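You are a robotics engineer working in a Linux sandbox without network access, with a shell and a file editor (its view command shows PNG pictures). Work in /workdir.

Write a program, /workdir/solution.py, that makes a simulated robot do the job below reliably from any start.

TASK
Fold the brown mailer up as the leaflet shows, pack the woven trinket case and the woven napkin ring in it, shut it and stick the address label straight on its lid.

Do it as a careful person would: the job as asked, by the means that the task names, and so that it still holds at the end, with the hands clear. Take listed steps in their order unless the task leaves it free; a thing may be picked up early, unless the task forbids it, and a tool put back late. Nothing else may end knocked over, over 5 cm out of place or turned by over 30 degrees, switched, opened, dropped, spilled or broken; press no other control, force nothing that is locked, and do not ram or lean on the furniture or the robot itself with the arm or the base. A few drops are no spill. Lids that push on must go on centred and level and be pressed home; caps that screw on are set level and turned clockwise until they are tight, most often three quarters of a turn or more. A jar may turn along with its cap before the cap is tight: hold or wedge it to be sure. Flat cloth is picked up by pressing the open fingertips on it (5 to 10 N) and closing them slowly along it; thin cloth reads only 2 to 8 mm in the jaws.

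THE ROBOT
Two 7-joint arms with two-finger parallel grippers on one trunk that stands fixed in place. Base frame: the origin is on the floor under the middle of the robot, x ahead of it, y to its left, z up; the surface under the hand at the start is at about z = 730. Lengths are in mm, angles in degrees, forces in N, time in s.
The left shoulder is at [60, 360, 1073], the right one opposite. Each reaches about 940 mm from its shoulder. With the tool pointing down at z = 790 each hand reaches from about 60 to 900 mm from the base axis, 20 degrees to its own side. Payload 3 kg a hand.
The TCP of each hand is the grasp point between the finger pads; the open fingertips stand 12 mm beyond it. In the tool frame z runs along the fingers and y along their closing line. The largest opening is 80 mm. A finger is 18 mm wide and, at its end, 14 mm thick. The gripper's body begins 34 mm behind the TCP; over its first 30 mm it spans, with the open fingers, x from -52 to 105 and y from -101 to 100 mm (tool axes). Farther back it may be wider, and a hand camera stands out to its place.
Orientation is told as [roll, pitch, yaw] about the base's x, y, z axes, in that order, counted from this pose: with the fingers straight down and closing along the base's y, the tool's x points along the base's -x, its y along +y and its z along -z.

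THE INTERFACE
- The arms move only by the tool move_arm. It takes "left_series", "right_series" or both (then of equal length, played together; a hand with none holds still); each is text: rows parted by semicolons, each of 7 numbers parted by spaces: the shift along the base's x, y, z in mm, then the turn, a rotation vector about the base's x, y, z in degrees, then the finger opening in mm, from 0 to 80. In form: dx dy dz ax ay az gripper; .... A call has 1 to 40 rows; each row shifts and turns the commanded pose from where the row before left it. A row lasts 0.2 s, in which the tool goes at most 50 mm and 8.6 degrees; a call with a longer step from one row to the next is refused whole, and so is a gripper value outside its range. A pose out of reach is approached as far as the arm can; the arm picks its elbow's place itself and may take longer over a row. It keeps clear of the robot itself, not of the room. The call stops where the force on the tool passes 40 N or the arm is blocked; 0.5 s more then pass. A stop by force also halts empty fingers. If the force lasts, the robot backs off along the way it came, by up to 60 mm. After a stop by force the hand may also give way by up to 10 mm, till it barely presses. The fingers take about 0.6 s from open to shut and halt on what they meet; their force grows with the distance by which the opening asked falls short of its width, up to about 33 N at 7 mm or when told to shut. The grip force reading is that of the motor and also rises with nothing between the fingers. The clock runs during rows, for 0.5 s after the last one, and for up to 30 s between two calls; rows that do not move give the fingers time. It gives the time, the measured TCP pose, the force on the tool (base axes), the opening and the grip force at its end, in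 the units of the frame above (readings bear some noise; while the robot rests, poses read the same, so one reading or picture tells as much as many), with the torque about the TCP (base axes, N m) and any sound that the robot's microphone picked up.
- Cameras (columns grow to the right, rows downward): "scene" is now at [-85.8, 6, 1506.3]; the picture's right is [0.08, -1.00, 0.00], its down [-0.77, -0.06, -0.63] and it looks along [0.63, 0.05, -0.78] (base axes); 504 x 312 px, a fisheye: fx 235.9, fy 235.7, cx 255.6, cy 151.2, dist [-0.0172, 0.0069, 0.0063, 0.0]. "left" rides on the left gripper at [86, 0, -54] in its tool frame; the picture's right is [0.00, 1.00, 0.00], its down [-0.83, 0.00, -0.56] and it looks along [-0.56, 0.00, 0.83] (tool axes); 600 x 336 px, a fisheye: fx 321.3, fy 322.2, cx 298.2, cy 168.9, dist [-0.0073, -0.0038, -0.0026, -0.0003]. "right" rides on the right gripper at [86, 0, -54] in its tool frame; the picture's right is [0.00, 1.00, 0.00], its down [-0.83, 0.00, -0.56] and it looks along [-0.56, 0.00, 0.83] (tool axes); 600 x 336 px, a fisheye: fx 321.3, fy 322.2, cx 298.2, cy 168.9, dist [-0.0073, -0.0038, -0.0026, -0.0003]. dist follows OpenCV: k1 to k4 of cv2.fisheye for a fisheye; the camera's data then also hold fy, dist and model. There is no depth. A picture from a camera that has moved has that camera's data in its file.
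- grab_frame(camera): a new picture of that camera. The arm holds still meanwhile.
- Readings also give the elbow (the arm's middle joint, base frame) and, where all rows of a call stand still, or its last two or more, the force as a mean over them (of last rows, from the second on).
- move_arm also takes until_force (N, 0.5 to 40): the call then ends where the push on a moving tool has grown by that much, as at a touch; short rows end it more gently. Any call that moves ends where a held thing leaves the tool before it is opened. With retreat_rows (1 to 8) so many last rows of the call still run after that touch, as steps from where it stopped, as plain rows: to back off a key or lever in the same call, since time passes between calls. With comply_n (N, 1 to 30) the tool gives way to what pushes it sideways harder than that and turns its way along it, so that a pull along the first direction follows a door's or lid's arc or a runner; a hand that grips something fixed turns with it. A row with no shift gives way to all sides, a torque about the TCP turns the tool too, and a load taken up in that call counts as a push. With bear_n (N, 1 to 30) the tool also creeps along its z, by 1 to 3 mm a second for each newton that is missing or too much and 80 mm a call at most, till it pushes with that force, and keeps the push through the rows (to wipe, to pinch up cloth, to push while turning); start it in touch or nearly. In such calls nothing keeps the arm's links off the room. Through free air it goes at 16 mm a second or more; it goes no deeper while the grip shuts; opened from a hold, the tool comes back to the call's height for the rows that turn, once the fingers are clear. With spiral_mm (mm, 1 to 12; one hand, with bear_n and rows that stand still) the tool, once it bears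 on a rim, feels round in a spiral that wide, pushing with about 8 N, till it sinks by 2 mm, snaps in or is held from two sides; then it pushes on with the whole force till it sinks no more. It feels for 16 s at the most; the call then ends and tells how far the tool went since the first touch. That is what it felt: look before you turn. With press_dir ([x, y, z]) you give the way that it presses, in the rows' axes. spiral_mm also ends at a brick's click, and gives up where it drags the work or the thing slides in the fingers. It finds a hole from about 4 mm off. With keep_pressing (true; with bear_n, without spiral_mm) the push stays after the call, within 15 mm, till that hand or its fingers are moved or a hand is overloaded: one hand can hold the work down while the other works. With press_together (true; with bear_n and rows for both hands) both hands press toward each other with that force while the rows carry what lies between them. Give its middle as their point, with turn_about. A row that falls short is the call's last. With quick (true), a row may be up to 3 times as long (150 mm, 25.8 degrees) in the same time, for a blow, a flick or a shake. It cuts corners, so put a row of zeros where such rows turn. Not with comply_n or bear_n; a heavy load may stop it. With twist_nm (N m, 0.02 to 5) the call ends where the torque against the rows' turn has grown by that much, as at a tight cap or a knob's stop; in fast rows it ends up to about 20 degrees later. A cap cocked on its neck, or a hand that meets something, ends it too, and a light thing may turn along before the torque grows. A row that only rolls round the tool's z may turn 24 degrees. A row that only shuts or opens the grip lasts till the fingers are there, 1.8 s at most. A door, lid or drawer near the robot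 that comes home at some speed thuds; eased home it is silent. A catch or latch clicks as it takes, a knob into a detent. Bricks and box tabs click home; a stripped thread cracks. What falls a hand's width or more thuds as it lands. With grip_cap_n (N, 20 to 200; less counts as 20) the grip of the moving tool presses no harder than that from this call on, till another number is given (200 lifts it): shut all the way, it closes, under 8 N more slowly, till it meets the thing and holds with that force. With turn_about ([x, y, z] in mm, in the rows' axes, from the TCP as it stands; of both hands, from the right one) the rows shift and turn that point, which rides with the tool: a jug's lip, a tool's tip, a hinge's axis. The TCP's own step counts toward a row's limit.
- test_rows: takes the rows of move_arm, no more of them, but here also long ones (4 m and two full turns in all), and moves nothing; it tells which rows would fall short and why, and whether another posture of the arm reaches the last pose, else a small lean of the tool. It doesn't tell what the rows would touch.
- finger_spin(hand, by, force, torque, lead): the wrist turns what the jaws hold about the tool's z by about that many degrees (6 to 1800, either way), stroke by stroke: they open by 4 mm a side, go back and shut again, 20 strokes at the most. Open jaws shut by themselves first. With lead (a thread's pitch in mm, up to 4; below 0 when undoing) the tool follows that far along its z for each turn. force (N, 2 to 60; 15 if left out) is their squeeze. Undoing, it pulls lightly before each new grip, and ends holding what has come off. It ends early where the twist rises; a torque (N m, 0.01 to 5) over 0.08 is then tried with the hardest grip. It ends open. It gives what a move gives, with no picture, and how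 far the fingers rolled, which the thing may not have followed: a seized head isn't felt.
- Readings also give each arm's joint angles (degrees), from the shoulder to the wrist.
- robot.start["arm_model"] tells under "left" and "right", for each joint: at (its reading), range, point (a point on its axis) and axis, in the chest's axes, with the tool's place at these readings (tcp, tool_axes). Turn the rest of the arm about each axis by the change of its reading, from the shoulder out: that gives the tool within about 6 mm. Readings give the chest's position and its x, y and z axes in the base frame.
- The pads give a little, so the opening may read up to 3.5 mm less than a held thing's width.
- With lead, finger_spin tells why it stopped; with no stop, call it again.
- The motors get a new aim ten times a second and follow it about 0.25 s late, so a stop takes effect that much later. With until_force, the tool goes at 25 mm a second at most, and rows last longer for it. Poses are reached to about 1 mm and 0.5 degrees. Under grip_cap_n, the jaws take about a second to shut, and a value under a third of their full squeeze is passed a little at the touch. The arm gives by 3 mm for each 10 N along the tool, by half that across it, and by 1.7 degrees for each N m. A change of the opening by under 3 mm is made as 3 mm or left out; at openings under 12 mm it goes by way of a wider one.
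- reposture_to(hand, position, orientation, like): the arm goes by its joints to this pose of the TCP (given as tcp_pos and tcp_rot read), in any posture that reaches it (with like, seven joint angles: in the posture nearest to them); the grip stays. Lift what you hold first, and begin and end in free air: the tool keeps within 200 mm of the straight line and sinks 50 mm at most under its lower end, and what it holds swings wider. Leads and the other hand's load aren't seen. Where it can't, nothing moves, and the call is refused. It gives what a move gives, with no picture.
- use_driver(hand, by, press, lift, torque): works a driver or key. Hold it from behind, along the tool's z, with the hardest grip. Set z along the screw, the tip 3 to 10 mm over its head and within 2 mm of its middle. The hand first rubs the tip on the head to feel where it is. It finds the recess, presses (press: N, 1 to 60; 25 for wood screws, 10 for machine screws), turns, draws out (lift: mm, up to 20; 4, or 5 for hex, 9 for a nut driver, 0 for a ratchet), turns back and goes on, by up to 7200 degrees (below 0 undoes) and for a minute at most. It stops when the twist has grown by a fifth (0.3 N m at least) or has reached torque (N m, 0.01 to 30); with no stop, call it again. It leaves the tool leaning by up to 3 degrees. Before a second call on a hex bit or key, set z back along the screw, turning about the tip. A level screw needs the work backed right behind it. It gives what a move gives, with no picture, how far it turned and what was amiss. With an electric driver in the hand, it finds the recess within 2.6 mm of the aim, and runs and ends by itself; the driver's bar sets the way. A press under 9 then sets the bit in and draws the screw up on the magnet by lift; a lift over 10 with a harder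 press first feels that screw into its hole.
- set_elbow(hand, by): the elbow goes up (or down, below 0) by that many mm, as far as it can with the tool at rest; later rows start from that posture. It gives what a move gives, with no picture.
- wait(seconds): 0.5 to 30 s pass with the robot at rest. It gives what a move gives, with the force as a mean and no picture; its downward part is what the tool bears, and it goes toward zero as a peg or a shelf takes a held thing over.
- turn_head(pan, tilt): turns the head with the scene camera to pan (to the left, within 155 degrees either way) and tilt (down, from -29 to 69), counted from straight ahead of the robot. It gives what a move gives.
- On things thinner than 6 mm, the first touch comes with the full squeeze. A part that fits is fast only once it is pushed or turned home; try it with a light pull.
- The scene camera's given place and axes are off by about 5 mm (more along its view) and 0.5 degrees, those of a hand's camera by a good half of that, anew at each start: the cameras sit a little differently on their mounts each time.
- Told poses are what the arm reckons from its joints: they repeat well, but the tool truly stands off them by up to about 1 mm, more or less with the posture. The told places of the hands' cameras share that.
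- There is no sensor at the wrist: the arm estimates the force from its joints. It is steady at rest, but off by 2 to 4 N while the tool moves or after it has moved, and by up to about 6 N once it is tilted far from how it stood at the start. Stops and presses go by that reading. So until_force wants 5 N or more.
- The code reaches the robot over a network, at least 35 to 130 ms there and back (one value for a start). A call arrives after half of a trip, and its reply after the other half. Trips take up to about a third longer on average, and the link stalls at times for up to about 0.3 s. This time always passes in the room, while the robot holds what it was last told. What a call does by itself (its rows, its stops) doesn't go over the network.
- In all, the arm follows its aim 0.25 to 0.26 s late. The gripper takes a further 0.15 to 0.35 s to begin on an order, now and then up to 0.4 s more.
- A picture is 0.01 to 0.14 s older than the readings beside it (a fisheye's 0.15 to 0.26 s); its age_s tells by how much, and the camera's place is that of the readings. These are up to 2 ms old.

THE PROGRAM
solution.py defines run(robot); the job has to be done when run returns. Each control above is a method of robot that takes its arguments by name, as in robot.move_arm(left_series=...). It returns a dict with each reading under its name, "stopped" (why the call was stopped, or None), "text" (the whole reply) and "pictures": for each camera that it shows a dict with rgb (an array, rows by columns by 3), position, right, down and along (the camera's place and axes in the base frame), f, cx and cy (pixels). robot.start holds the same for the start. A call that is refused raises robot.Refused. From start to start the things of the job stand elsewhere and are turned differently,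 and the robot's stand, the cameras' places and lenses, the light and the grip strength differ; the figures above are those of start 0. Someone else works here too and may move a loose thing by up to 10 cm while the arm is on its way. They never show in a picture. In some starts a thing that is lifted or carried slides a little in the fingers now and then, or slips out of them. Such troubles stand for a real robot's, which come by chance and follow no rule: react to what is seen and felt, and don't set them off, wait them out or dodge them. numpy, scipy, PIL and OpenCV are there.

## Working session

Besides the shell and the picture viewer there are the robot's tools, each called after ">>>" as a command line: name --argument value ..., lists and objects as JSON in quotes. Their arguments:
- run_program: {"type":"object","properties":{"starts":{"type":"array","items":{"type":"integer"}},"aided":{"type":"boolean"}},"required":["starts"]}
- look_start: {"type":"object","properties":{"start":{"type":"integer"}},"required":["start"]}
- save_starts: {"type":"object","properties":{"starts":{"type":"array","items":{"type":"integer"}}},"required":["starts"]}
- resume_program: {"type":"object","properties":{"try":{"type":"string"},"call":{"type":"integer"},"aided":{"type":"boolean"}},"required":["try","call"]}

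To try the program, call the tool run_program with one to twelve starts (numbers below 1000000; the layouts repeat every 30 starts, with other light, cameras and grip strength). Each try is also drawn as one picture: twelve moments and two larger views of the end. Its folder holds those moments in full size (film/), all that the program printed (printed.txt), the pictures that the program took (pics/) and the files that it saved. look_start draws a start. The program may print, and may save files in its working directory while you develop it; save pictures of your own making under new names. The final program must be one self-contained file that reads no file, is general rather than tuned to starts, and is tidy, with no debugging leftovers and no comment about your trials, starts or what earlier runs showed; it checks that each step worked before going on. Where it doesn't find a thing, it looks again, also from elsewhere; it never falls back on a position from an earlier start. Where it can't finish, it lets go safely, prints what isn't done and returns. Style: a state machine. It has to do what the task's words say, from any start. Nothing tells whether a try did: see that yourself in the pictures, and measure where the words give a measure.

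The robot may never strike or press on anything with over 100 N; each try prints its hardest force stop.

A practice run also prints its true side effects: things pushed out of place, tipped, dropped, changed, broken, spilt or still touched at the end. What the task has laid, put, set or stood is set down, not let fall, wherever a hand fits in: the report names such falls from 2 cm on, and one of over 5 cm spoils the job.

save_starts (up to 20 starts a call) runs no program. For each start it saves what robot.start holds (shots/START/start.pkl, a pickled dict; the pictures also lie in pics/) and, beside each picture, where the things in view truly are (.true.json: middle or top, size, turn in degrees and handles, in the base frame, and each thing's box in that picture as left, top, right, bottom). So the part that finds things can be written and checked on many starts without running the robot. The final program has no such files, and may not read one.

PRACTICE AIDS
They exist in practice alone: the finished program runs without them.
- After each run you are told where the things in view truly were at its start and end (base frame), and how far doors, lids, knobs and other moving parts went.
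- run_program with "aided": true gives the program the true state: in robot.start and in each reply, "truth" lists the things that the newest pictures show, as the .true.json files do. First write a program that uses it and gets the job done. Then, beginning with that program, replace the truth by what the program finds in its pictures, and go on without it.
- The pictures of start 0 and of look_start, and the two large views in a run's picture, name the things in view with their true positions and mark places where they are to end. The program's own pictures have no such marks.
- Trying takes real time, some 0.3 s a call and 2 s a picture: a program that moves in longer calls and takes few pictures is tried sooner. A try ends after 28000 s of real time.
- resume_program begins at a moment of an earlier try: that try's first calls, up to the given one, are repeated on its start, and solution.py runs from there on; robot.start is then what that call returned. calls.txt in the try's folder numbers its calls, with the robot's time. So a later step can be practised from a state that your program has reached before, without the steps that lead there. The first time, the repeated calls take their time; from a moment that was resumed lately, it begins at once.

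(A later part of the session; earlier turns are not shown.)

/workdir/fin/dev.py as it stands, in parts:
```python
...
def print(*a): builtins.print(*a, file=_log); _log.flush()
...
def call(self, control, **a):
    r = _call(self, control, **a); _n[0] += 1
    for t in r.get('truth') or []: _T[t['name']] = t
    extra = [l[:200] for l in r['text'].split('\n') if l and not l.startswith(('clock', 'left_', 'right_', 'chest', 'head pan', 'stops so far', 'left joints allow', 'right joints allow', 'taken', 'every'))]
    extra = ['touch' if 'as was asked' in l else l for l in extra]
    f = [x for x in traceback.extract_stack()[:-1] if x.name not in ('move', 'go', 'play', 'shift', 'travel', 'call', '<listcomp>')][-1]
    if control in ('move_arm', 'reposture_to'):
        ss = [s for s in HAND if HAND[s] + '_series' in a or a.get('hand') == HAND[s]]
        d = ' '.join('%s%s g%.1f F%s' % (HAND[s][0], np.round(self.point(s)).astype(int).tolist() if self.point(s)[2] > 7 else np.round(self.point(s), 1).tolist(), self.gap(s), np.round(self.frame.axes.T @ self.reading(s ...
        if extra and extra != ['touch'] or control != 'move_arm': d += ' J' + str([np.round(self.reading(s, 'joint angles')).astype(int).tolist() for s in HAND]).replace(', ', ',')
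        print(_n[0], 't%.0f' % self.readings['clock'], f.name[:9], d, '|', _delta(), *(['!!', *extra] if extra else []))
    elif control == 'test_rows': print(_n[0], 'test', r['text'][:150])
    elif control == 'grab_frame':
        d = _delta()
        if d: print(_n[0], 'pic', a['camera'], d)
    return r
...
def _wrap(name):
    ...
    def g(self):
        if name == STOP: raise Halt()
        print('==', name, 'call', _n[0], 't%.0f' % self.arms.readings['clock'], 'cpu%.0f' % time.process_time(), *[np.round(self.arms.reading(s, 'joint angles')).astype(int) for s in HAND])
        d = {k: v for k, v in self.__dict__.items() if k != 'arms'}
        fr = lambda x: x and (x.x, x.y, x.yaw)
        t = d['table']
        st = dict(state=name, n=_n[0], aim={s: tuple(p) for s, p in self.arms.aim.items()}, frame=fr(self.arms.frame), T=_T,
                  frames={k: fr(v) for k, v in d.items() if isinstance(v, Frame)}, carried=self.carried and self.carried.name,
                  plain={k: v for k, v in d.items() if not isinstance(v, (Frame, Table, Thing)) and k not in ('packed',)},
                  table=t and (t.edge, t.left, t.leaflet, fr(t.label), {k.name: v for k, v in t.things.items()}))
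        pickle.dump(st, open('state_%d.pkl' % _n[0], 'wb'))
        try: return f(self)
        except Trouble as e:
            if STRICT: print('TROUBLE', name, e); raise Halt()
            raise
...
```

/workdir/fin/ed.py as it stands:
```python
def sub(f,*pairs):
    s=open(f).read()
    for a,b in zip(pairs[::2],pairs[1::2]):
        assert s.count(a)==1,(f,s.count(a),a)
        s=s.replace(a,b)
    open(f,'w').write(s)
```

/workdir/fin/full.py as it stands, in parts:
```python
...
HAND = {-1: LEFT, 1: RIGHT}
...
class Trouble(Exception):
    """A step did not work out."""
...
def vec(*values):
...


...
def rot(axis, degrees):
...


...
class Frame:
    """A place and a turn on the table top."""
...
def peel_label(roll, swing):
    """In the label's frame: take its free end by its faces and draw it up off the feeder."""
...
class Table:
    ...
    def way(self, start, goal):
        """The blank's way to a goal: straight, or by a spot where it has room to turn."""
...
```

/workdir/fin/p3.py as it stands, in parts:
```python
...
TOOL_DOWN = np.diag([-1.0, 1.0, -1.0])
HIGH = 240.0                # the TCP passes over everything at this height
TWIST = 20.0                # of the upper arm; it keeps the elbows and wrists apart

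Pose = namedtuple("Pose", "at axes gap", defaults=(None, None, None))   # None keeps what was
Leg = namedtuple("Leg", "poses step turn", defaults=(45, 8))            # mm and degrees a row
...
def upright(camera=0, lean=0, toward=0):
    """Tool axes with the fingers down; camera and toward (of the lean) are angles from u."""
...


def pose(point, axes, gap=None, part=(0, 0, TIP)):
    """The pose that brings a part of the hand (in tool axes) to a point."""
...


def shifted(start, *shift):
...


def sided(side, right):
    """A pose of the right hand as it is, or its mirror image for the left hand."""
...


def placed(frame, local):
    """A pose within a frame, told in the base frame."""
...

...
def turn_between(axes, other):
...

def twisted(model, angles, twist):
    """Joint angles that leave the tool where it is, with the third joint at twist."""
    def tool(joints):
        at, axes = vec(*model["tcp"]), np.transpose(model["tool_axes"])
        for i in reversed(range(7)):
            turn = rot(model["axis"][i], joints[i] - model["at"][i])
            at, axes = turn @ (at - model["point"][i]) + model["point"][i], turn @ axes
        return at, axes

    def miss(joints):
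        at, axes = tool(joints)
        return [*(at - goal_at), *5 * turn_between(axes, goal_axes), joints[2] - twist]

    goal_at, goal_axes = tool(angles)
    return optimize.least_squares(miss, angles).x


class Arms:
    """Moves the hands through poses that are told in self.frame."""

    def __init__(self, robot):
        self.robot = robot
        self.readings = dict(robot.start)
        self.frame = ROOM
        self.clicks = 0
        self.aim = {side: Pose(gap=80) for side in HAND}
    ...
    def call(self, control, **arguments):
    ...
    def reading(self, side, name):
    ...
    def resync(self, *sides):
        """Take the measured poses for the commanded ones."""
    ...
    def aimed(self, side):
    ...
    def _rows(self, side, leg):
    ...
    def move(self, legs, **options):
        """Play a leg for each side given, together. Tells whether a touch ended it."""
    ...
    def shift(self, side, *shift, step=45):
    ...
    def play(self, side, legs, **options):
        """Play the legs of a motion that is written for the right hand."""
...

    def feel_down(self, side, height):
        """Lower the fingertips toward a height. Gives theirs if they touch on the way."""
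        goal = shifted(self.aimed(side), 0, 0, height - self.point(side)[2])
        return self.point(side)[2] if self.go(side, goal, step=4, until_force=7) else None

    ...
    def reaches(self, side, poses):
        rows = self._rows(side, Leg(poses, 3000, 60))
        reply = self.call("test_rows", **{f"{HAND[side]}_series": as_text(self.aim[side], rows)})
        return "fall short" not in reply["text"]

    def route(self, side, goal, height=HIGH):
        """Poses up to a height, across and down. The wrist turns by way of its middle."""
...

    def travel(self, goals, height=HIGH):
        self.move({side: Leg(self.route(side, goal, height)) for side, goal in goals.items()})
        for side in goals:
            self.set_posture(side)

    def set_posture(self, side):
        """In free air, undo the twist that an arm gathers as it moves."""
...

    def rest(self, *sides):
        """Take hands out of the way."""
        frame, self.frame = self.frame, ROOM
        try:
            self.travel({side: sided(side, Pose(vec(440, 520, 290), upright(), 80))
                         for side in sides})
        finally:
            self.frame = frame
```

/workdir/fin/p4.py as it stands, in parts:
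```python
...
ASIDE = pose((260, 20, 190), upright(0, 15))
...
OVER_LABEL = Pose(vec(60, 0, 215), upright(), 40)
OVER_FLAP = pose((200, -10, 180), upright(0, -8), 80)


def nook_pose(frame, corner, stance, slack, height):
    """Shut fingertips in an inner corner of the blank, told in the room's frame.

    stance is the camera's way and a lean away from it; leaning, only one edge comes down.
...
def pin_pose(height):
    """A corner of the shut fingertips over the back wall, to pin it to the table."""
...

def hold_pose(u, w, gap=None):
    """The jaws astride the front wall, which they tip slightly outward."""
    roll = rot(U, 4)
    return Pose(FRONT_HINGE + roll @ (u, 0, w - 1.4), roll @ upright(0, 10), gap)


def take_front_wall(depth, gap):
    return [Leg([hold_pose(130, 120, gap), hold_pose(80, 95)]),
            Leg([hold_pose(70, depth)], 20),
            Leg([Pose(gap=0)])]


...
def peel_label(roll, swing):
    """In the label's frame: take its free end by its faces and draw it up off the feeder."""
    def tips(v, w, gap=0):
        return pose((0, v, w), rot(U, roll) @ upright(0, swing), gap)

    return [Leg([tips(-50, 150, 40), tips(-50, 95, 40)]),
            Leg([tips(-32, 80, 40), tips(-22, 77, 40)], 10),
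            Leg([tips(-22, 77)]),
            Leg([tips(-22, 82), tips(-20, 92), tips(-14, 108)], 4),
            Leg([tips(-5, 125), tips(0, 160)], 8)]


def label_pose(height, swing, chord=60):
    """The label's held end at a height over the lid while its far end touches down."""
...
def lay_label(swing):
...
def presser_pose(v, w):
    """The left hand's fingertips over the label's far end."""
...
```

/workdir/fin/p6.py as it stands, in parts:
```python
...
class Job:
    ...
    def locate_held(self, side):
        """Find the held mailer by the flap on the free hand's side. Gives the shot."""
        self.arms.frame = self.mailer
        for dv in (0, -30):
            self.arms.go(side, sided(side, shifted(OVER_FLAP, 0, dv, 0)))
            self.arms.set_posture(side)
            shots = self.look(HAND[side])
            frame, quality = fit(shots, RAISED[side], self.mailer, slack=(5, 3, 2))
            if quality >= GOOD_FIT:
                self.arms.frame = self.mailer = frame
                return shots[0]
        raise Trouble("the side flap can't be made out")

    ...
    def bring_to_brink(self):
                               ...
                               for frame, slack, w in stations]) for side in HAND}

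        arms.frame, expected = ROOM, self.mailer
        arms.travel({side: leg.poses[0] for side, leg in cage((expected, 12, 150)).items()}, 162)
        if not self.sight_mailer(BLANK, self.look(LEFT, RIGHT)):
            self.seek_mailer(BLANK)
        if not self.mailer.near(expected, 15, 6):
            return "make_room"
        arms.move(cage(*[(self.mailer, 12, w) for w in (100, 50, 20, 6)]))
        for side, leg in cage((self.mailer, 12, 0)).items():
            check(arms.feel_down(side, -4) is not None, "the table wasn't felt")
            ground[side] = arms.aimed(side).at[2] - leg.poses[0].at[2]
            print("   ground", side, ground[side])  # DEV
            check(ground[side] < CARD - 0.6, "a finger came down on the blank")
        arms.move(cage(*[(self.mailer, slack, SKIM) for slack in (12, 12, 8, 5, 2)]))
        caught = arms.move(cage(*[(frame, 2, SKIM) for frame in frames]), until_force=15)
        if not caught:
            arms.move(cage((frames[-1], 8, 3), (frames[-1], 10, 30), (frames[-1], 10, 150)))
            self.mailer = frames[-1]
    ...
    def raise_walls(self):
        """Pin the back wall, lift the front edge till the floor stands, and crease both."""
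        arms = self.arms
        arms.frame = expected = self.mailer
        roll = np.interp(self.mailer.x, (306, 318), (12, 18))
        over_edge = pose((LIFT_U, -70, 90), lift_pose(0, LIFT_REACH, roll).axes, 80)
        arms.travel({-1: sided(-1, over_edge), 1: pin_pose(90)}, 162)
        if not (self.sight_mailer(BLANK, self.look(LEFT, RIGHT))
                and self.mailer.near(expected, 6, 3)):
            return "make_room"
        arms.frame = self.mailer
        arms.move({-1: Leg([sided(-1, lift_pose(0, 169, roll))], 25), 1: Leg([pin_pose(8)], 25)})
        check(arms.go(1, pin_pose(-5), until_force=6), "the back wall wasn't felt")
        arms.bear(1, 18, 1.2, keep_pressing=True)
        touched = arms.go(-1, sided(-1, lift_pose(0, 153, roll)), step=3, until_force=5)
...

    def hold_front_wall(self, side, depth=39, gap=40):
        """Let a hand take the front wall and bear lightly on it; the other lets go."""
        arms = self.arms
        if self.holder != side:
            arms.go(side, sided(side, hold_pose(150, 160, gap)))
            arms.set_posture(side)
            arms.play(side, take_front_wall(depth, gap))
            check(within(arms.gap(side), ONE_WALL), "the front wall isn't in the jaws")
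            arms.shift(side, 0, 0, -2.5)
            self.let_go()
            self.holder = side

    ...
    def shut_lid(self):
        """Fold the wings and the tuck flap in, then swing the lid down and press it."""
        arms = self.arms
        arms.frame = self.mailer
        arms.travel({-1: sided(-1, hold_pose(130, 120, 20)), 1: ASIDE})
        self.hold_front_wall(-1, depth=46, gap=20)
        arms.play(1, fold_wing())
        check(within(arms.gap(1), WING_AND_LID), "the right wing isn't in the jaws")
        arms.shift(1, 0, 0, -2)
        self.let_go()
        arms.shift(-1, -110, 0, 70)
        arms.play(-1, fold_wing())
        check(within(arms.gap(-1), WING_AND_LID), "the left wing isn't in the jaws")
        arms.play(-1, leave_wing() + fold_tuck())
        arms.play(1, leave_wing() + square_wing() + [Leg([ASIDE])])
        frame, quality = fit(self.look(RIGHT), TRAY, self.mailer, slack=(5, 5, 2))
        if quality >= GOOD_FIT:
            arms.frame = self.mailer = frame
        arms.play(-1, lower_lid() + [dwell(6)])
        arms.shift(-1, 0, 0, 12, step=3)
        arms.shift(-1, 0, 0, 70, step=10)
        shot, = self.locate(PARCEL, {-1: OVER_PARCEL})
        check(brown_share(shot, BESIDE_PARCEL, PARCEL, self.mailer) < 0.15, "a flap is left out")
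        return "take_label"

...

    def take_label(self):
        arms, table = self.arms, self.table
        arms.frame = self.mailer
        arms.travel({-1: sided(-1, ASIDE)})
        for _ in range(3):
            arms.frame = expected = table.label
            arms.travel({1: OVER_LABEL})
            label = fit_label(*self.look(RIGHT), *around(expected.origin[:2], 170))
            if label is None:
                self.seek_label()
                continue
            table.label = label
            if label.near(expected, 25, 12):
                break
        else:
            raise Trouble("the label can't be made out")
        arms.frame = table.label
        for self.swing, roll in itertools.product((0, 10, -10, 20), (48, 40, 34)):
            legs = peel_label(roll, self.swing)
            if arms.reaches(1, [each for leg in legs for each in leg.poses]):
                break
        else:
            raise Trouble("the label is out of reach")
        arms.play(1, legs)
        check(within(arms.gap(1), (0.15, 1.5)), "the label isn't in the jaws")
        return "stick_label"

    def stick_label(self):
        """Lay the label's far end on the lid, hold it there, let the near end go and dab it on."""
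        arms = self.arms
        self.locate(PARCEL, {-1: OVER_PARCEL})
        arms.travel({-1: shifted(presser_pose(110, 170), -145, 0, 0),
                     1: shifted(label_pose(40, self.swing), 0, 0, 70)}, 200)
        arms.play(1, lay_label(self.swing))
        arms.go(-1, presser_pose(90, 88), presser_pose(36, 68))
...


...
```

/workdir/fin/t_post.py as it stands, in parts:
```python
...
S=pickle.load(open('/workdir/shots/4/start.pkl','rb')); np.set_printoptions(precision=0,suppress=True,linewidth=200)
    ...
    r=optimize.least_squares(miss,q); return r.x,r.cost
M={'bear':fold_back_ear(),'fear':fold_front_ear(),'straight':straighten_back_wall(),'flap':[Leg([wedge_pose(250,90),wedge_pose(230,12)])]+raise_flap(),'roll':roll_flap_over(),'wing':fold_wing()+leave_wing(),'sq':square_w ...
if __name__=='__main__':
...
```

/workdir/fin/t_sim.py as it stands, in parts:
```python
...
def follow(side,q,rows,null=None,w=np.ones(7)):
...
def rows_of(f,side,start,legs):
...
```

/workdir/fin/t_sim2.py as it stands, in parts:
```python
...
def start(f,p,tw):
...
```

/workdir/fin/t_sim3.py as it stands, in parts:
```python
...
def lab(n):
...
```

```bash
cd /workdir/fin; grep -h "another posture\|lean" ../runs/064_start10/printed.txt | head -3; cat > t_sim4.py <<'EOF'
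exec(open('/workdir/fin/t_sim3.py').read().split("def one(a)")[0])
m=S['arm_model']['right']; rg=np.array(m['range'])
def ikm(p,q):
    q=np.array(q,float)
    for it in range(120):
        P,R,J,pt=jac(m,q); e=np.r_[(p.at-P)/1000,np.radians(turn_between(R,p.axes))*0.3]
        Ji=J.T@np.linalg.inv(J@J.T+1e-5*np.eye(6)); dq=Ji@e; dq*=min(1,0.2/(abs(dq).max()+1e-9))
        g=(np.exp(-(q-rg[:,0])/12)-np.exp(-(rg[:,1]-q)/12))*0.5
        if it<112: dq+=(np.eye(7)-Ji@J)@g
        q=np.clip(q+np.degrees(dq),*rg.T)
    return q,np.linalg.norm(e)*1000,np.minimum(q-rg[:,0],rg[:,1]-q).min(),pt
def one(a):
    n,roll,sw=a; f=lab(n); p=placed(f,peel_label(roll,sw)[2].poses[0])
    q,e,mg,pt=ikm(p,[-20,20,30,150,-130,30,50])
    return '%s m%2d r%d'%(q,mg if e<1 else -1,np.hypot(*(pt[6,:2]-(60,-360))))
with Pool(2) as P:
    for n in range(30):
        f=lab(n)
        print('%2d'%n,vec(f.x,f.y,f.yaw),' | '.join(P.map(one,[(n,48,sw) for sw in(0,-20,20)])))
EOF
python3 t_sim4.py | tr -s ' '
```

```text
 0 [ 689. -242. -92.] [ -34. 41. 44. 122. -141. 33. 37.] m23 r537 | [ -4. 33. 21. 121. -114. 44. 34.] m50 r553 | [ -64. 75. 64. 120. -150. 25. 4.] m13 r533
 1 [ 531. -378. -63.] [-103. 75. 60. 143. -142. 16. -46.] m22 r382 | [-104. 75. 65. 153. -164. 43. -21.] m-1 r365 | [ -76. 56. 42. 126. -133. -23. -39.] m10 r410
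 2 [ 525. -267. -61.] [ -92. 78. 63. 148. -153. 29. -29.] m11 r375 | [ -69. 42. 66. 154. -161. 47. 22.] m 3 r366 | [ -82. 70. 53. 139. -119. -0. -58.] m29 r395
 3 [ 477. -337. -108.] [ -27. 10. 34. 159. -144. 40. 74.] m14 r321 | [ -8. 12. 25. 156. -109. 51. 55.] m17 r345 | [-106. 75. 62. 162. -164. 44. 11.] m-1 r309
 4 [ 387. -434. -101.] [ -36. -1. 23. 174. -164. 41. 91.] m-1 r226 | [ -22. 1. 21. 173. -141. 47. 68.] m 0 r236 | [ -21. -6. -14. 174. -164. 54. 114.] m-1 r269
 5 [ 628. -257. -77.] [ -69. 65. 65. 134. -152. 37. 4.] m11 r471 | [ -15. 27. 27. 134. -138. 38. 42.] m26 r476 | [ -74. 77. 61. 126. -141. 12. -22.] m21 r480
 6 [ 588. -306. -97.] [ -56. 36. 57. 143. -148. 42. 44.] m15 r428 | [ -8. 22. 22. 140. -118. 46. 46.] m33 r445 | [ -87. 79. 65. 141. -157. 33. 0.] m 6 r424
 7 [ 711. -253. -53.] [ -57. 69. 54. 109. -125. 5. -41.] m29 r568 | [ -58. 67. 61. 118. -151. 32. -11.] m12 r553 | [ -33. 67. 33. 78. -145. -33. -4.] m-1 r602
 8 [ 450. -346. -80.] [-118. 79. 58. 165. -164. 39. -23.] m-1 r286 | [ -19. 6. 25. 165. -152. 44. 64.] m 8 r286 | [-115. 77. 53. 154. -142. 13. -46.] m19 r300
 9 [ 523. -302. -75.] [ -95. 74. 65. 153. -159. 39. -12.] m 5 r362 | [ -30. 16. 38. 153. -150. 42. 53.] m13 r362 | [ -95. 78. 58. 143. -140. 12. -37.] m21 r375
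10 [ 467. -346. -70.] [-116. 80. 58. 158. -156. 30. -38.] m 8 r308 | [ -75. 22. 66. 164. -164. 46. 46.] m-1 r299 | [-103. 68. 51. 148. -125. 1. -61.] m25 r330
11 [ 522. -323. -113.] [ -19. 15. 28. 151. -133. 40. 68.] m22 r373 | [ -9. 18. 27. 147. -101. 54. 50.] m26 r400 | [ -85. 56. 67. 156. -164. 47. 39.] m-1 r356
12 [ 640. -255. -115.] [ -10. 29. 26. 129. -117. 41. 52.] m44 r507 | [ -3. 33. 26. 123. -92. 60. 38.] m51 r537 | [ -49. 46. 56. 133. -151. 42. 53.] m13 r485
13 [ 665. -166. -93.] [ -11. 35. 30. 122. -132. 33. 46.] m31 r538 | [ 2. 35. 25. 120. -106. 51. 33.] m53 r559 | [ -54. 69. 64. 123. -153. 33. 19.] m10 r527
14 [ 461. -329. -73.] [-114. 80. 58. 161. -160. 35. -31.] m 3 r300 | [ -35. 9. 39. 164. -159. 44. 62.] m 4 r296 | [-106. 74. 53. 151. -135. 8. -51.] m23 r318
15 [ 602. -240. -85.] [ -58. 49. 62. 139. -151. 42. 28.] m13 r450 | [ -5. 24. 23. 137. -125. 43. 44.] m37 r463 | [ -77. 80. 65. 134. -152. 26. -7.] m11 r451
16 [ 676. -205. -113.] [ -5. 34. 25. 121. -113. 42. 47.] m51 r554 | [ 3. 39. 26. 113. -90. 62. 33.] m60 r585 | [ -34. 44. 48. 124. -146. 38. 55.] m17 r532
17 [ 529. -264. -105.] [ -16. 17. 31. 149. -134. 40. 66.] m24 r387 | [ -5. 20. 29. 145. -103. 55. 49.] m28 r413 | [ -78. 61. 67. 153. -164. 46. 33.] m 0 r371
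18 [ 561. -226. -121.] [ -7. 24. 31. 139. -108. 49. 59.] m34 r451 | [ -0. 30. 32. 130. -83. 67. 45.] m43 r486 | [ -29. 27. 46. 144. -142. 45. 74.] m21 r423
19 [ 586. -322. -119.] [ -16. 22. 26. 140. -123. 41. 60.] m33 r442 | [ -9. 26. 26. 135. -94. 57. 44.] m39 r472 | [ -68. 46. 63. 145. -156. 46. 52.] m 7 r422
20 [ 613. -329. -69.] [ -85. 75. 64. 134. -148. 25. -23.] m16 r454 | [ -69. 49. 62. 140. -156. 44. 14.] m 8 r446 | [ -75. 66. 50. 129. -100. -6. -67.] m26 r474
21 [ 499. -373. -90.] [-104. 67. 66. 159. -163. 44. 3.] m 1 r333 | [ -17. 11. 21. 157. -142. 43. 59.] m17 r339 | [-112. 81. 58. 150. -149. 20. -31.] m15 r342
22 [ 494. -205. -109.] [ -4. 16. 32. 150. -118. 46. 66.] m23 r384 | [ -0. 23. 36. 143. -90. 63. 50.] m30 r416 | [ -45. 28. 60. 155. -154. 48. 73.] m 9 r359
23 [ 435. -253. -105.] [ -6. 8. 31. 162. -130. 43. 75.] m11 r304 | [ -2. 13. 36. 157. -97. 56. 56.] m16 r334 | [ -66. 25. 71. 167. -164. 47. 76.] m-1 r283
24 [ 755. -342. -61.] [ -58. 68. 50. 102. -115. 1. -46.] m30 r603 | [ -59. 65. 58. 111. -148. 28. -10.] m15 r588 | [ -34. 72. 30. 63. -147. -33. 2.] m-1 r649
25 [ 534. -292. -71.] [ -93. 76. 65. 150. -157. 36. -17.] m 7 r375 | [ -45. 22. 50. 152. -153. 44. 45.] m10 r373 | [ -90. 75. 57. 140. -135. 8. -41.] m23 r391
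26 [ 521. -448. -103.] [-102. 58. 68. 154. -160. 45. 16.] m 4 r363 | [ -21. 14. 16. 151. -135. 42. 56.] m22 r372 | [-116. 82. 61. 147. -152. 23. -21.] m11 r369
27 [ 625. -268. -60.] [ -75. 74. 63. 129. -144. 20. -27.] m19 r475 | [ -65. 56. 63. 137. -156. 43. 5.] m 7 r464 | [ -55. 60. 42. 114. -125. -19. -34.] m13 r497
28 [ 503. -355. -90.] [ -97. 61. 67. 158. -162. 45. 11.] m 1 r337 | [ -14. 12. 20. 156. -138. 43. 58.] m18 r345 | [-110. 82. 58. 150. -151. 22. -27.] m12 r344
29 [ 506. -271. -108.] [ -13. 14. 30. 153. -131. 41. 68.] m21 r366 | [ -5. 19. 31. 148. -99. 56. 51.] m26 r394 | [ -75. 49. 67. 157. -164. 48. 47.] m-1 r348
```

```bash
cd /workdir/fin; python3 - <<'EOF'
import re
from ed import sub
s=open('p3.py').read()
a=s.index('def twisted('); b=s.index('class Arms:')
s=s[:a]+'''def solve_joints(model, goal, seed):
    """Joint angles like seed for a pose in the chest's frame, and their room to the joints' ends."""
    low, high = np.transpose(model["range"])

    def miss(angles):
        at, axes = vec(*model["tcp"]), np.transpose(model["tool_axes"])
        for i in reversed(range(7)):
            turn = rot(model["axis"][i], angles[i] - model["at"][i])
            at, axes = turn @ (at - model["point"][i]) + model["point"][i], turn @ axes
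        cramp = 4 * np.exp(-np.minimum(angles - low, high - angles) / 12)
        return [*(at - goal.at), *5 * turn_between(axes, goal.axes),
                (angles[2] - seed[2]) / 20, *cramp]

    found = optimize.least_squares(miss, np.clip(seed, low + 1, high - 1), bounds=(low, high),
                                   ftol=1e-3, max_nfev=80)
    room = np.minimum(found.x - low, high - found.x).min()
    return found.x, room - np.linalg.norm(found.fun[:6])


'''+s[b:]
a=s.index('    def travel('); b=s.index('    def rest(')
s=s[:a]+'''    def travel(self, goals, height=HIGH, twist=10):
        self.move({side: Leg(self.route(side, goal, height)) for side, goal in goals.items()})
        for side in goals if twist is not None else ():
            self.untwist(side, twist)

    def joints_for(self, side, local, seed):
        at, axes, _ = placed(self.frame, local)
        chest = np.array(self.readings["chest axes"])
        goal = Pose(chest @ (at - self.readings["chest position"]), chest @ axes)
        return solve_joints(self.robot.start["arm_model"][HAND[side]], goal, seed)

    def reposture(self, side, local, angles):
        at, axes, _ = placed(self.frame, local)
        turn = Rotation.from_matrix(axes @ TOOL_DOWN).as_euler("xyz", degrees=True)
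        self.call("reposture_to", hand=HAND[side], position=at.tolist(),
                  orientation=turn.tolist(), like=angles.tolist())
        self.resync(side)

    def untwist(self, side, twist):
        """In free air, undo what the joints have drifted; twist swings the elbow outward."""
        now, here = self.reading(side, "joint angles"), self.aimed(side)
        seed = vec(now[0] + now[2] - twist, 15, twist, 135, 0, 40, now[4] + now[6])
        goal, room = self.joints_for(side, here, seed)
        steps = math.ceil((abs(goal - now).max() - 12) / 50) if room > 0 else 0
        with contextlib.suppress(Trouble):
            for angles in np.linspace(now, goal, steps + 1)[1:]:
                self.reposture(side, here, angles)

'''+s[b:]
s=s.replace("TWIST = 20.0                # of the upper arm; it keeps the elbows and wrists apart\n","")
s=s.replace('''        rows = self._rows(side, Leg(poses, 3000, 60))''','''        rows = self._rows(side, Leg(poses))''')
s=s.replace('''    def feel_down(self, side, height):''','''    def feel_down(self, side, height, step=4):''').replace('goal, step=4, until_force=7','goal, step=step, until_force=7')
open('p3.py','w').write(s)
sub('p4.py','''    return [Leg([tips(-50, 150, 40), tips(-50, 95, 40)]),''','''    return [Leg([tips(20, 190, 40), tips(-40, 100, 40)]),''',
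'''def hold_pose(u, w, gap=None):
    """The jaws astride the front wall, which they tip slightly outward."""
    roll = rot(U, 4)
''','''def hold_pose(u, w, gap=None, tip=4):
    """The jaws astride the front wall, which they tip outward to make way for the ears."""
    roll = rot(U, tip)
''',
'''def take_front_wall(depth, gap):
    return [Leg([hold_pose(130, 120, gap), hold_pose(80, 95)]),
            Leg([hold_pose(70, depth)], 20),''','''def take_front_wall(depth, gap, tip):
    return [Leg([hold_pose(130, 120, gap, tip), hold_pose(80, 95, gap, tip)]),
            Leg([hold_pose(70, depth, gap, tip)], 20),''',
'''OVER_FLAP =''','''WRIST_TURNED_OVER = (vec(-15, 15, 25, 150, -130, 45, 55),       # postures that point a hand
                     vec(-100, 75, 55, 148, -140, 12, -45))     # outward close to its shoulder
OVER_FLAP =''')
sub('p6.py','''(100, 50, 20, 6)]))''','''(100, 50, 20, 5)]))''','arms.feel_down(side, -4) is','arms.feel_down(side, -4, step=1) is',
'def hold_front_wall(self, side, depth=39, gap=40):','def hold_front_wall(self, side, depth=39, gap=40, tip=4):',
'''            arms.set_posture(side)
            arms.play(side, take_front_wall(depth, gap))''','''            arms.untwist(side, 20)
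            arms.play(side, take_front_wall(depth, gap, tip))''',
'self.arms.set_posture(side)','self.arms.untwist(side, 0)',
'''        arms.travel({-1: sided(-1, over_edge), 1: pin_pose(90)}, 162)''','''        arms.travel({-1: sided(-1, over_edge), 1: pin_pose(90)}, 162, twist=20)''',
'''        arms.travel({-1: sided(-1, hold_pose(130, 120, 20)), 1: ASIDE})
        self.hold_front_wall(-1, depth=46, gap=20)''','''        arms.travel({1: ASIDE}, twist=-5)
        self.hold_front_wall(-1, depth=46, gap=20, tip=0)''',
'''        for self.swing, roll in itertools.product((0, 10, -10, 20), (48, 40, 34)):
            legs = peel_label(roll, self.swing)
            if arms.reaches(1, [each for leg in legs for each in leg.poses]):
                break
        else:
            raise Trouble("the label is out of reach")
        arms.play(1, legs)
''','''        arms.play(1, self.pose_for_label())
''',
'''    def take_label(self):
''','''    def pose_for_label(self):
        """Put the right arm in a posture from which it can peel the label. Gives that motion."""
        arms, ways = self.arms, []
        for roll, swing, seed in itertools.product((48, 42, 36), (0, -20, 20), WRIST_TURNED_OVER):
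            legs = peel_label(roll, swing)
            angles, room = arms.joints_for(1, legs[0].poses[-1], seed)
            ways.append((min(room, 12) + roll - abs(swing) / 10 - seed[2] / 15, swing, legs, angles))
        for _, self.swing, legs, angles in sorted(ways, key=lambda way: -way[0])[:8]:
            poses = [each for leg in legs for each in leg.poses]
            print("   way", _, self.swing, angles)  # DEV
            with contextlib.suppress(Trouble):
                arms.reposture(1, poses[0], arms.joints_for(1, poses[0], angles)[0])
                if arms.reaches(1, poses):
                    return legs
        raise Trouble("the label is out of reach")

    def take_label(self):
''',
'''0, 0, 70)}, 200)''','''0, 0, 70)}, 200, twist=None)''')
sub('dev.py',"if extra and extra != ['touch'] or control != 'move_arm': d += ' J' + str([np.round(self.reading(s, 'joint angles')).astype(int).tolist() for s in HAND]).replace(', ', ',')",
"J = ' J' + str([np.round(self.reading(s, 'joint angles')).astype(int).tolist() for s in ss]).replace(', ', ',')",
"*(['!!', *extra] if extra else []))","*(['!!', *extra] if extra else []), J)","'call', '<listcomp>')","'call', '<listcomp>', 'reposture')","r['text'][:150]","r['text'][:300]")
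sub('L','tail -${2:-30} $r/log.txt |','tail -${2:-30} $r/log.txt | sed "${4:-s/ J\\[\\[.*//}" |')
EOF
cat > t_lab2.py <<'EOF'
exec(open('/workdir/fin/t_sim3.py').read().split("def one(a)")[0].replace("take_front_wall(39,40)","0"))
import time
class Rb: start=S; Refused=Exception
WK={0:(462,0),1:(447,60),2:(495,210),3:(510,135),4:(495,30),7:(499,105),13:(447,15),16:(443,-15),20:(446,60),22:(435,225),24:(577,45),25:(435,120),26:(433,0)}
def one(n):
    A=Arms(Rb); A.frame=lab(n); t0=time.time(); ways=[]
    for roll, swing, seed in itertools.product((48, 42, 36), (0, -20, 20), WRIST_TURNED_OVER):
        legs = peel_label(roll, swing); angles, room = A.joints_for(1, legs[0].poses[-1], seed)
        ways.append((min(room, 12) + roll - abs(swing) / 10 - seed[2] / 15, swing, legs, angles,roll,room))
    sc,sw,legs,q,roll,room=max(ways,key=lambda w:w[0]); t=time.time()-t0
    q,r0=A.joints_for(1,legs[0].poses[0],q)
    Q=follow(1,q,rows_of(A.frame,1,legs[0].poses[0],legs)); A.aim[1]=placed(A.frame,legs[-1].poses[-1]); A.frame=Frame(*WK.get(n,(495,150)),-90)
    st=A.aimed(1); Q2=follow(1,Q[-1,:7],rows_of(A.frame,1,st,[Leg(A.route(1,shifted(label_pose(40,sw),0,0,70),200))]+lay_label(sw)))
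    rg=np.array(S['arm_model']['right']['range']); mg=lambda Q:np.minimum(Q[:,:7]-rg[:,0],rg[:,1]-Q[:,:7]).min()
    return '%2d roll %d sw %3d room %d/%d %s peel m%d e%d | lay m%d e%d %s %.1fs'%(n,roll,sw,room,r0,q,mg(Q),Q[:,7].max(),mg(Q2),Q2[:,7].max(),Q2[-1,:7],t)
with Pool(2) as P: print('\n'.join(P.map(one,range(30))))
EOF
sed -i 's/take_front_wall(39,40)/take_front_wall(39,40,4)/' t_post.py; python3 t_lab2.py | tr -s ' '
```

```text
 0 roll 48 sw 0 room 22/43 [ -19. 25. 27. 116. -121. 15. 28.] peel m21 e0 | lay m30 e0 [ 5. 28. 42. 140. -117. 52. 56.] 1.6s
 1 roll 48 sw 0 room 26/32 [ -97. 50. 74. 142. -129. 5. -30.] peel m14 e0 | lay m15 e0 [ -16. 64. 70. 137. -127. 85. 40.] 0.9s
 2 roll 48 sw 0 room 16/28 [ -87. 53. 80. 145. -135. 18. -17.] peel m5 e0 | lay m22 e0 [ 7. 71. 66. 106. -123. 83. 31.] 1.3s
 3 roll 48 sw 0 room 11/19 [ -23. -9. 25. 155. -135. 17. 62.] peel m11 e0 | lay m16 e0 [ 15. 45. 43. 116. -110. 58. 42.] 1.4s
 4 roll 48 sw 20 room 6/10 [-139. 55. 81. 164. -142. 5. -15.] peel m0 e0 | lay m0 e0 [ -43. 87. 69. 142. -158. 68. 19.] 0.8s
 5 roll 48 sw 0 room 13/31 [ -64. 41. 69. 129. -133. 21. 7.] peel m9 e0 | lay m29 e0 [ 4. 58. 59. 116. -118. 73. 38.] 1.4s
 6 roll 48 sw 0 room 13/26 [ -30. 10. 33. 135. -137. 15. 50.] peel m12 e0 | lay m25 e0 [ 17. 45. 43. 115. -108. 60. 42.] 1.5s
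 7 roll 48 sw 0 room 28/32 [-51. 51. 53. 114. -84. -1. -64.] peel m28 e0 | lay m0 e10 [ 93. 58. -31. 100. 123. -25. -140.] 1.5s
 8 roll 48 sw 20 room 15/20 [-110. 54. 76. 154. -131. 1. -25.] peel m11 e0 | lay m12 e0 [ -21. 87. 72. 126. -152. 72. 24.] 0.8s
 9 roll 48 sw -20 room 13/26 [ -19. -2. 26. 147. -138. 21. 45.] peel m13 e0 | lay m22 e0 [ 28. 50. 40. 103. -90. 79. 34.] 0.9s
10 roll 48 sw 0 room 10/16 [-111. 57. 84. 157. -136. 20. -21.] peel m1 e0 | lay m10 e0 [ -4. 71. 69. 118. -127. 84. 32.] 0.9s
11 roll 48 sw 0 room 19/25 [ -21. -2. 25. 149. -119. 22. 51.] peel m19 e0 | lay m22 e0 [ 19. 44. 40. 115. -107. 58. 43.] 1.8s
12 roll 48 sw 0 room 40/45 [ -13. 16. 25. 128. -101. 32. 34.] peel m40 e0 | lay m41 e0 [ 22. 42. 37. 115. -105. 56. 44.] 2.0s
13 roll 48 sw 0 room 33/51 [ -9. 23. 25. 119. -113. 21. 29.] peel m31 e0 | lay m30 e0 [ 12. 26. 38. 140. -114. 51. 58.] 1.6s
14 roll 48 sw 20 room 19/23 [-101. 50. 72. 150. -125. -5. -32.] peel m20 e0 | lay m10 e0 [ -21. 88. 73. 126. -152. 72. 22.] 0.8s
15 roll 48 sw 0 room 10/26 [ -43. 19. 51. 131. -137. 16. 39.] peel m10 e0 | lay m23 e0 [ 12. 49. 49. 116. -111. 65. 41.] 1.5s
16 roll 48 sw 0 room 49/54 [ -8. 22. 25. 120. -97. 35. 29.] peel m49 e0 | lay m26 e0 [ 9. 24. 38. 144. -117. 49. 60.] 2.1s
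17 roll 48 sw 0 room 21/27 [ -14. -0. 25. 146. -120. 22. 49.] peel m21 e0 | lay m24 e0 [ 22. 42. 38. 115. -106. 57. 44.] 1.6s
18 roll 48 sw 0 room 31/34 [ -5. 6. 25. 140. -93. 37. 40.] peel m31 e0 | lay m31 e0 [ 24. 41. 35. 115. -105. 55. 44.] 2.3s
19 roll 48 sw 0 room 30/35 [ -20. 7. 25. 139. -107. 28. 41.] peel m30 e0 | lay m31 e0 [ 20. 43. 39. 115. -106. 58. 43.] 2.0s
20 roll 48 sw 0 room 18/32 [ -78. 49. 70. 130. -131. 12. -14.] peel m10 e0 | lay m24 e0 [ -11. 54. 66. 136. -122. 77. 44.] 1.3s
21 roll 48 sw -20 room 13/21 [ -25. -6. 25. 153. -128. 23. 42.] peel m13 e0 | lay m17 e0 [ 27. 51. 42. 103. -91. 80. 34.] 1.0s
22 roll 48 sw 0 room 20/23 [ -3. -3. 25. 150. -103. 29. 46.] peel m20 e0 | lay m21 e0 [ 34. 46. 36. 107. -98. 62. 43.] 1.8s
23 roll 48 sw -20 room 13/15 [ 4. -10. 25. 159. -81. 44. 32.] peel m13 e0 | lay m12 e0 [ 33. 47. 33. 103. -85. 74. 34.] 1.2s
24 roll 48 sw 0 room 26/11 [ -30. 47. 27. 84. -142. -21. 12.] peel m11 e0 | lay m13 e0 [ -3. 45. 47. 121. -120. 54. 40.] 1.6s
25 roll 48 sw 0 room 11/27 [ -90. 53. 82. 147. -136. 24. -8.] peel m3 e0 | lay m18 e0 [ -2. 60. 66. 128. -120. 82. 42.] 1.2s
26 roll 48 sw -20 room 18/25 [ -33. -1. 24. 148. -120. 26. 36.] peel m18 e0 | lay m16 e0 [ 11. 35. 48. 135. -93. 73. 47.] 1.1s
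27 roll 48 sw 0 room 20/37 [ -68. 49. 67. 126. -126. 8. -20.] peel m14 e0 | lay m32 e0 [ -1. 64. 64. 117. -122. 79. 35.] 1.5s
28 roll 48 sw -20 room 13/21 [ -22. -5. 25. 153. -124. 25. 40.] peel m14 e0 | lay m18 e0 [ 27. 51. 41. 103. -90. 79. 34.] 1.1s
29 roll 48 sw 0 room 18/23 [ -14. -4. 25. 150. -117. 22. 50.] peel m18 e0 | lay m20 e0 [ 21. 43. 38. 115. -106. 57. 43.] 1.9s
```

```bash
cd /workdir/fin; python3 - <<'EOF'
from ed import sub
sub('p4.py','''WRIST_TURNED_OVER = (vec(-15, 15, 25, 150, -130, 45, 55),       # postures that point a hand
                     vec(-100, 75, 55, 148, -140, 12, -45))     # outward close to its shoulder
''','','''OVER_FLAP = pose((200, -10, 180), upright(0, -8), 80)
''','''OVER_FLAP = pose((200, -10, 180), upright(0, -8), 80)

# Pointing away from the robot takes a posture with the wrist turned over.
PEELING_POSTURES = vec(-15, 15, 25, 150, -130, 45, 55), vec(-100, 75, 55, 148, -140, 12, -45)
LAYING_POSTURE = vec(15, 45, 40, 118, -110, 58, 42)
''')
sub('p6.py','WRIST_TURNED_OVER','PEELING_POSTURES',
'''        arms.travel({-1: shifted(presser_pose(110, 170), -145, 0, 0),
                     1: shifted(label_pose(40, self.swing), 0, 0, 70)}, 200, twist=None)
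''','''        arms.travel({-1: shifted(presser_pose(110, 170), -145, 0, 0)}, 200)
        arms.shift(1, 0, 0, 30)
        over_lid = shifted(label_pose(40, self.swing), 0, 0, 90)
        arms.reposture(1, over_lid, arms.joints_for(1, over_lid, LAYING_POSTURE)[0])
''')
sub('p3.py','for side in goals if twist is not None else ():','for side in goals:')
sub('dev.py',"if STRICT: print","if STRICT and name not in ('make_room', 'pack', 'bring_to_brink', 'calibrate'): print")
EOF
./mk
```

```text
(no output)
```

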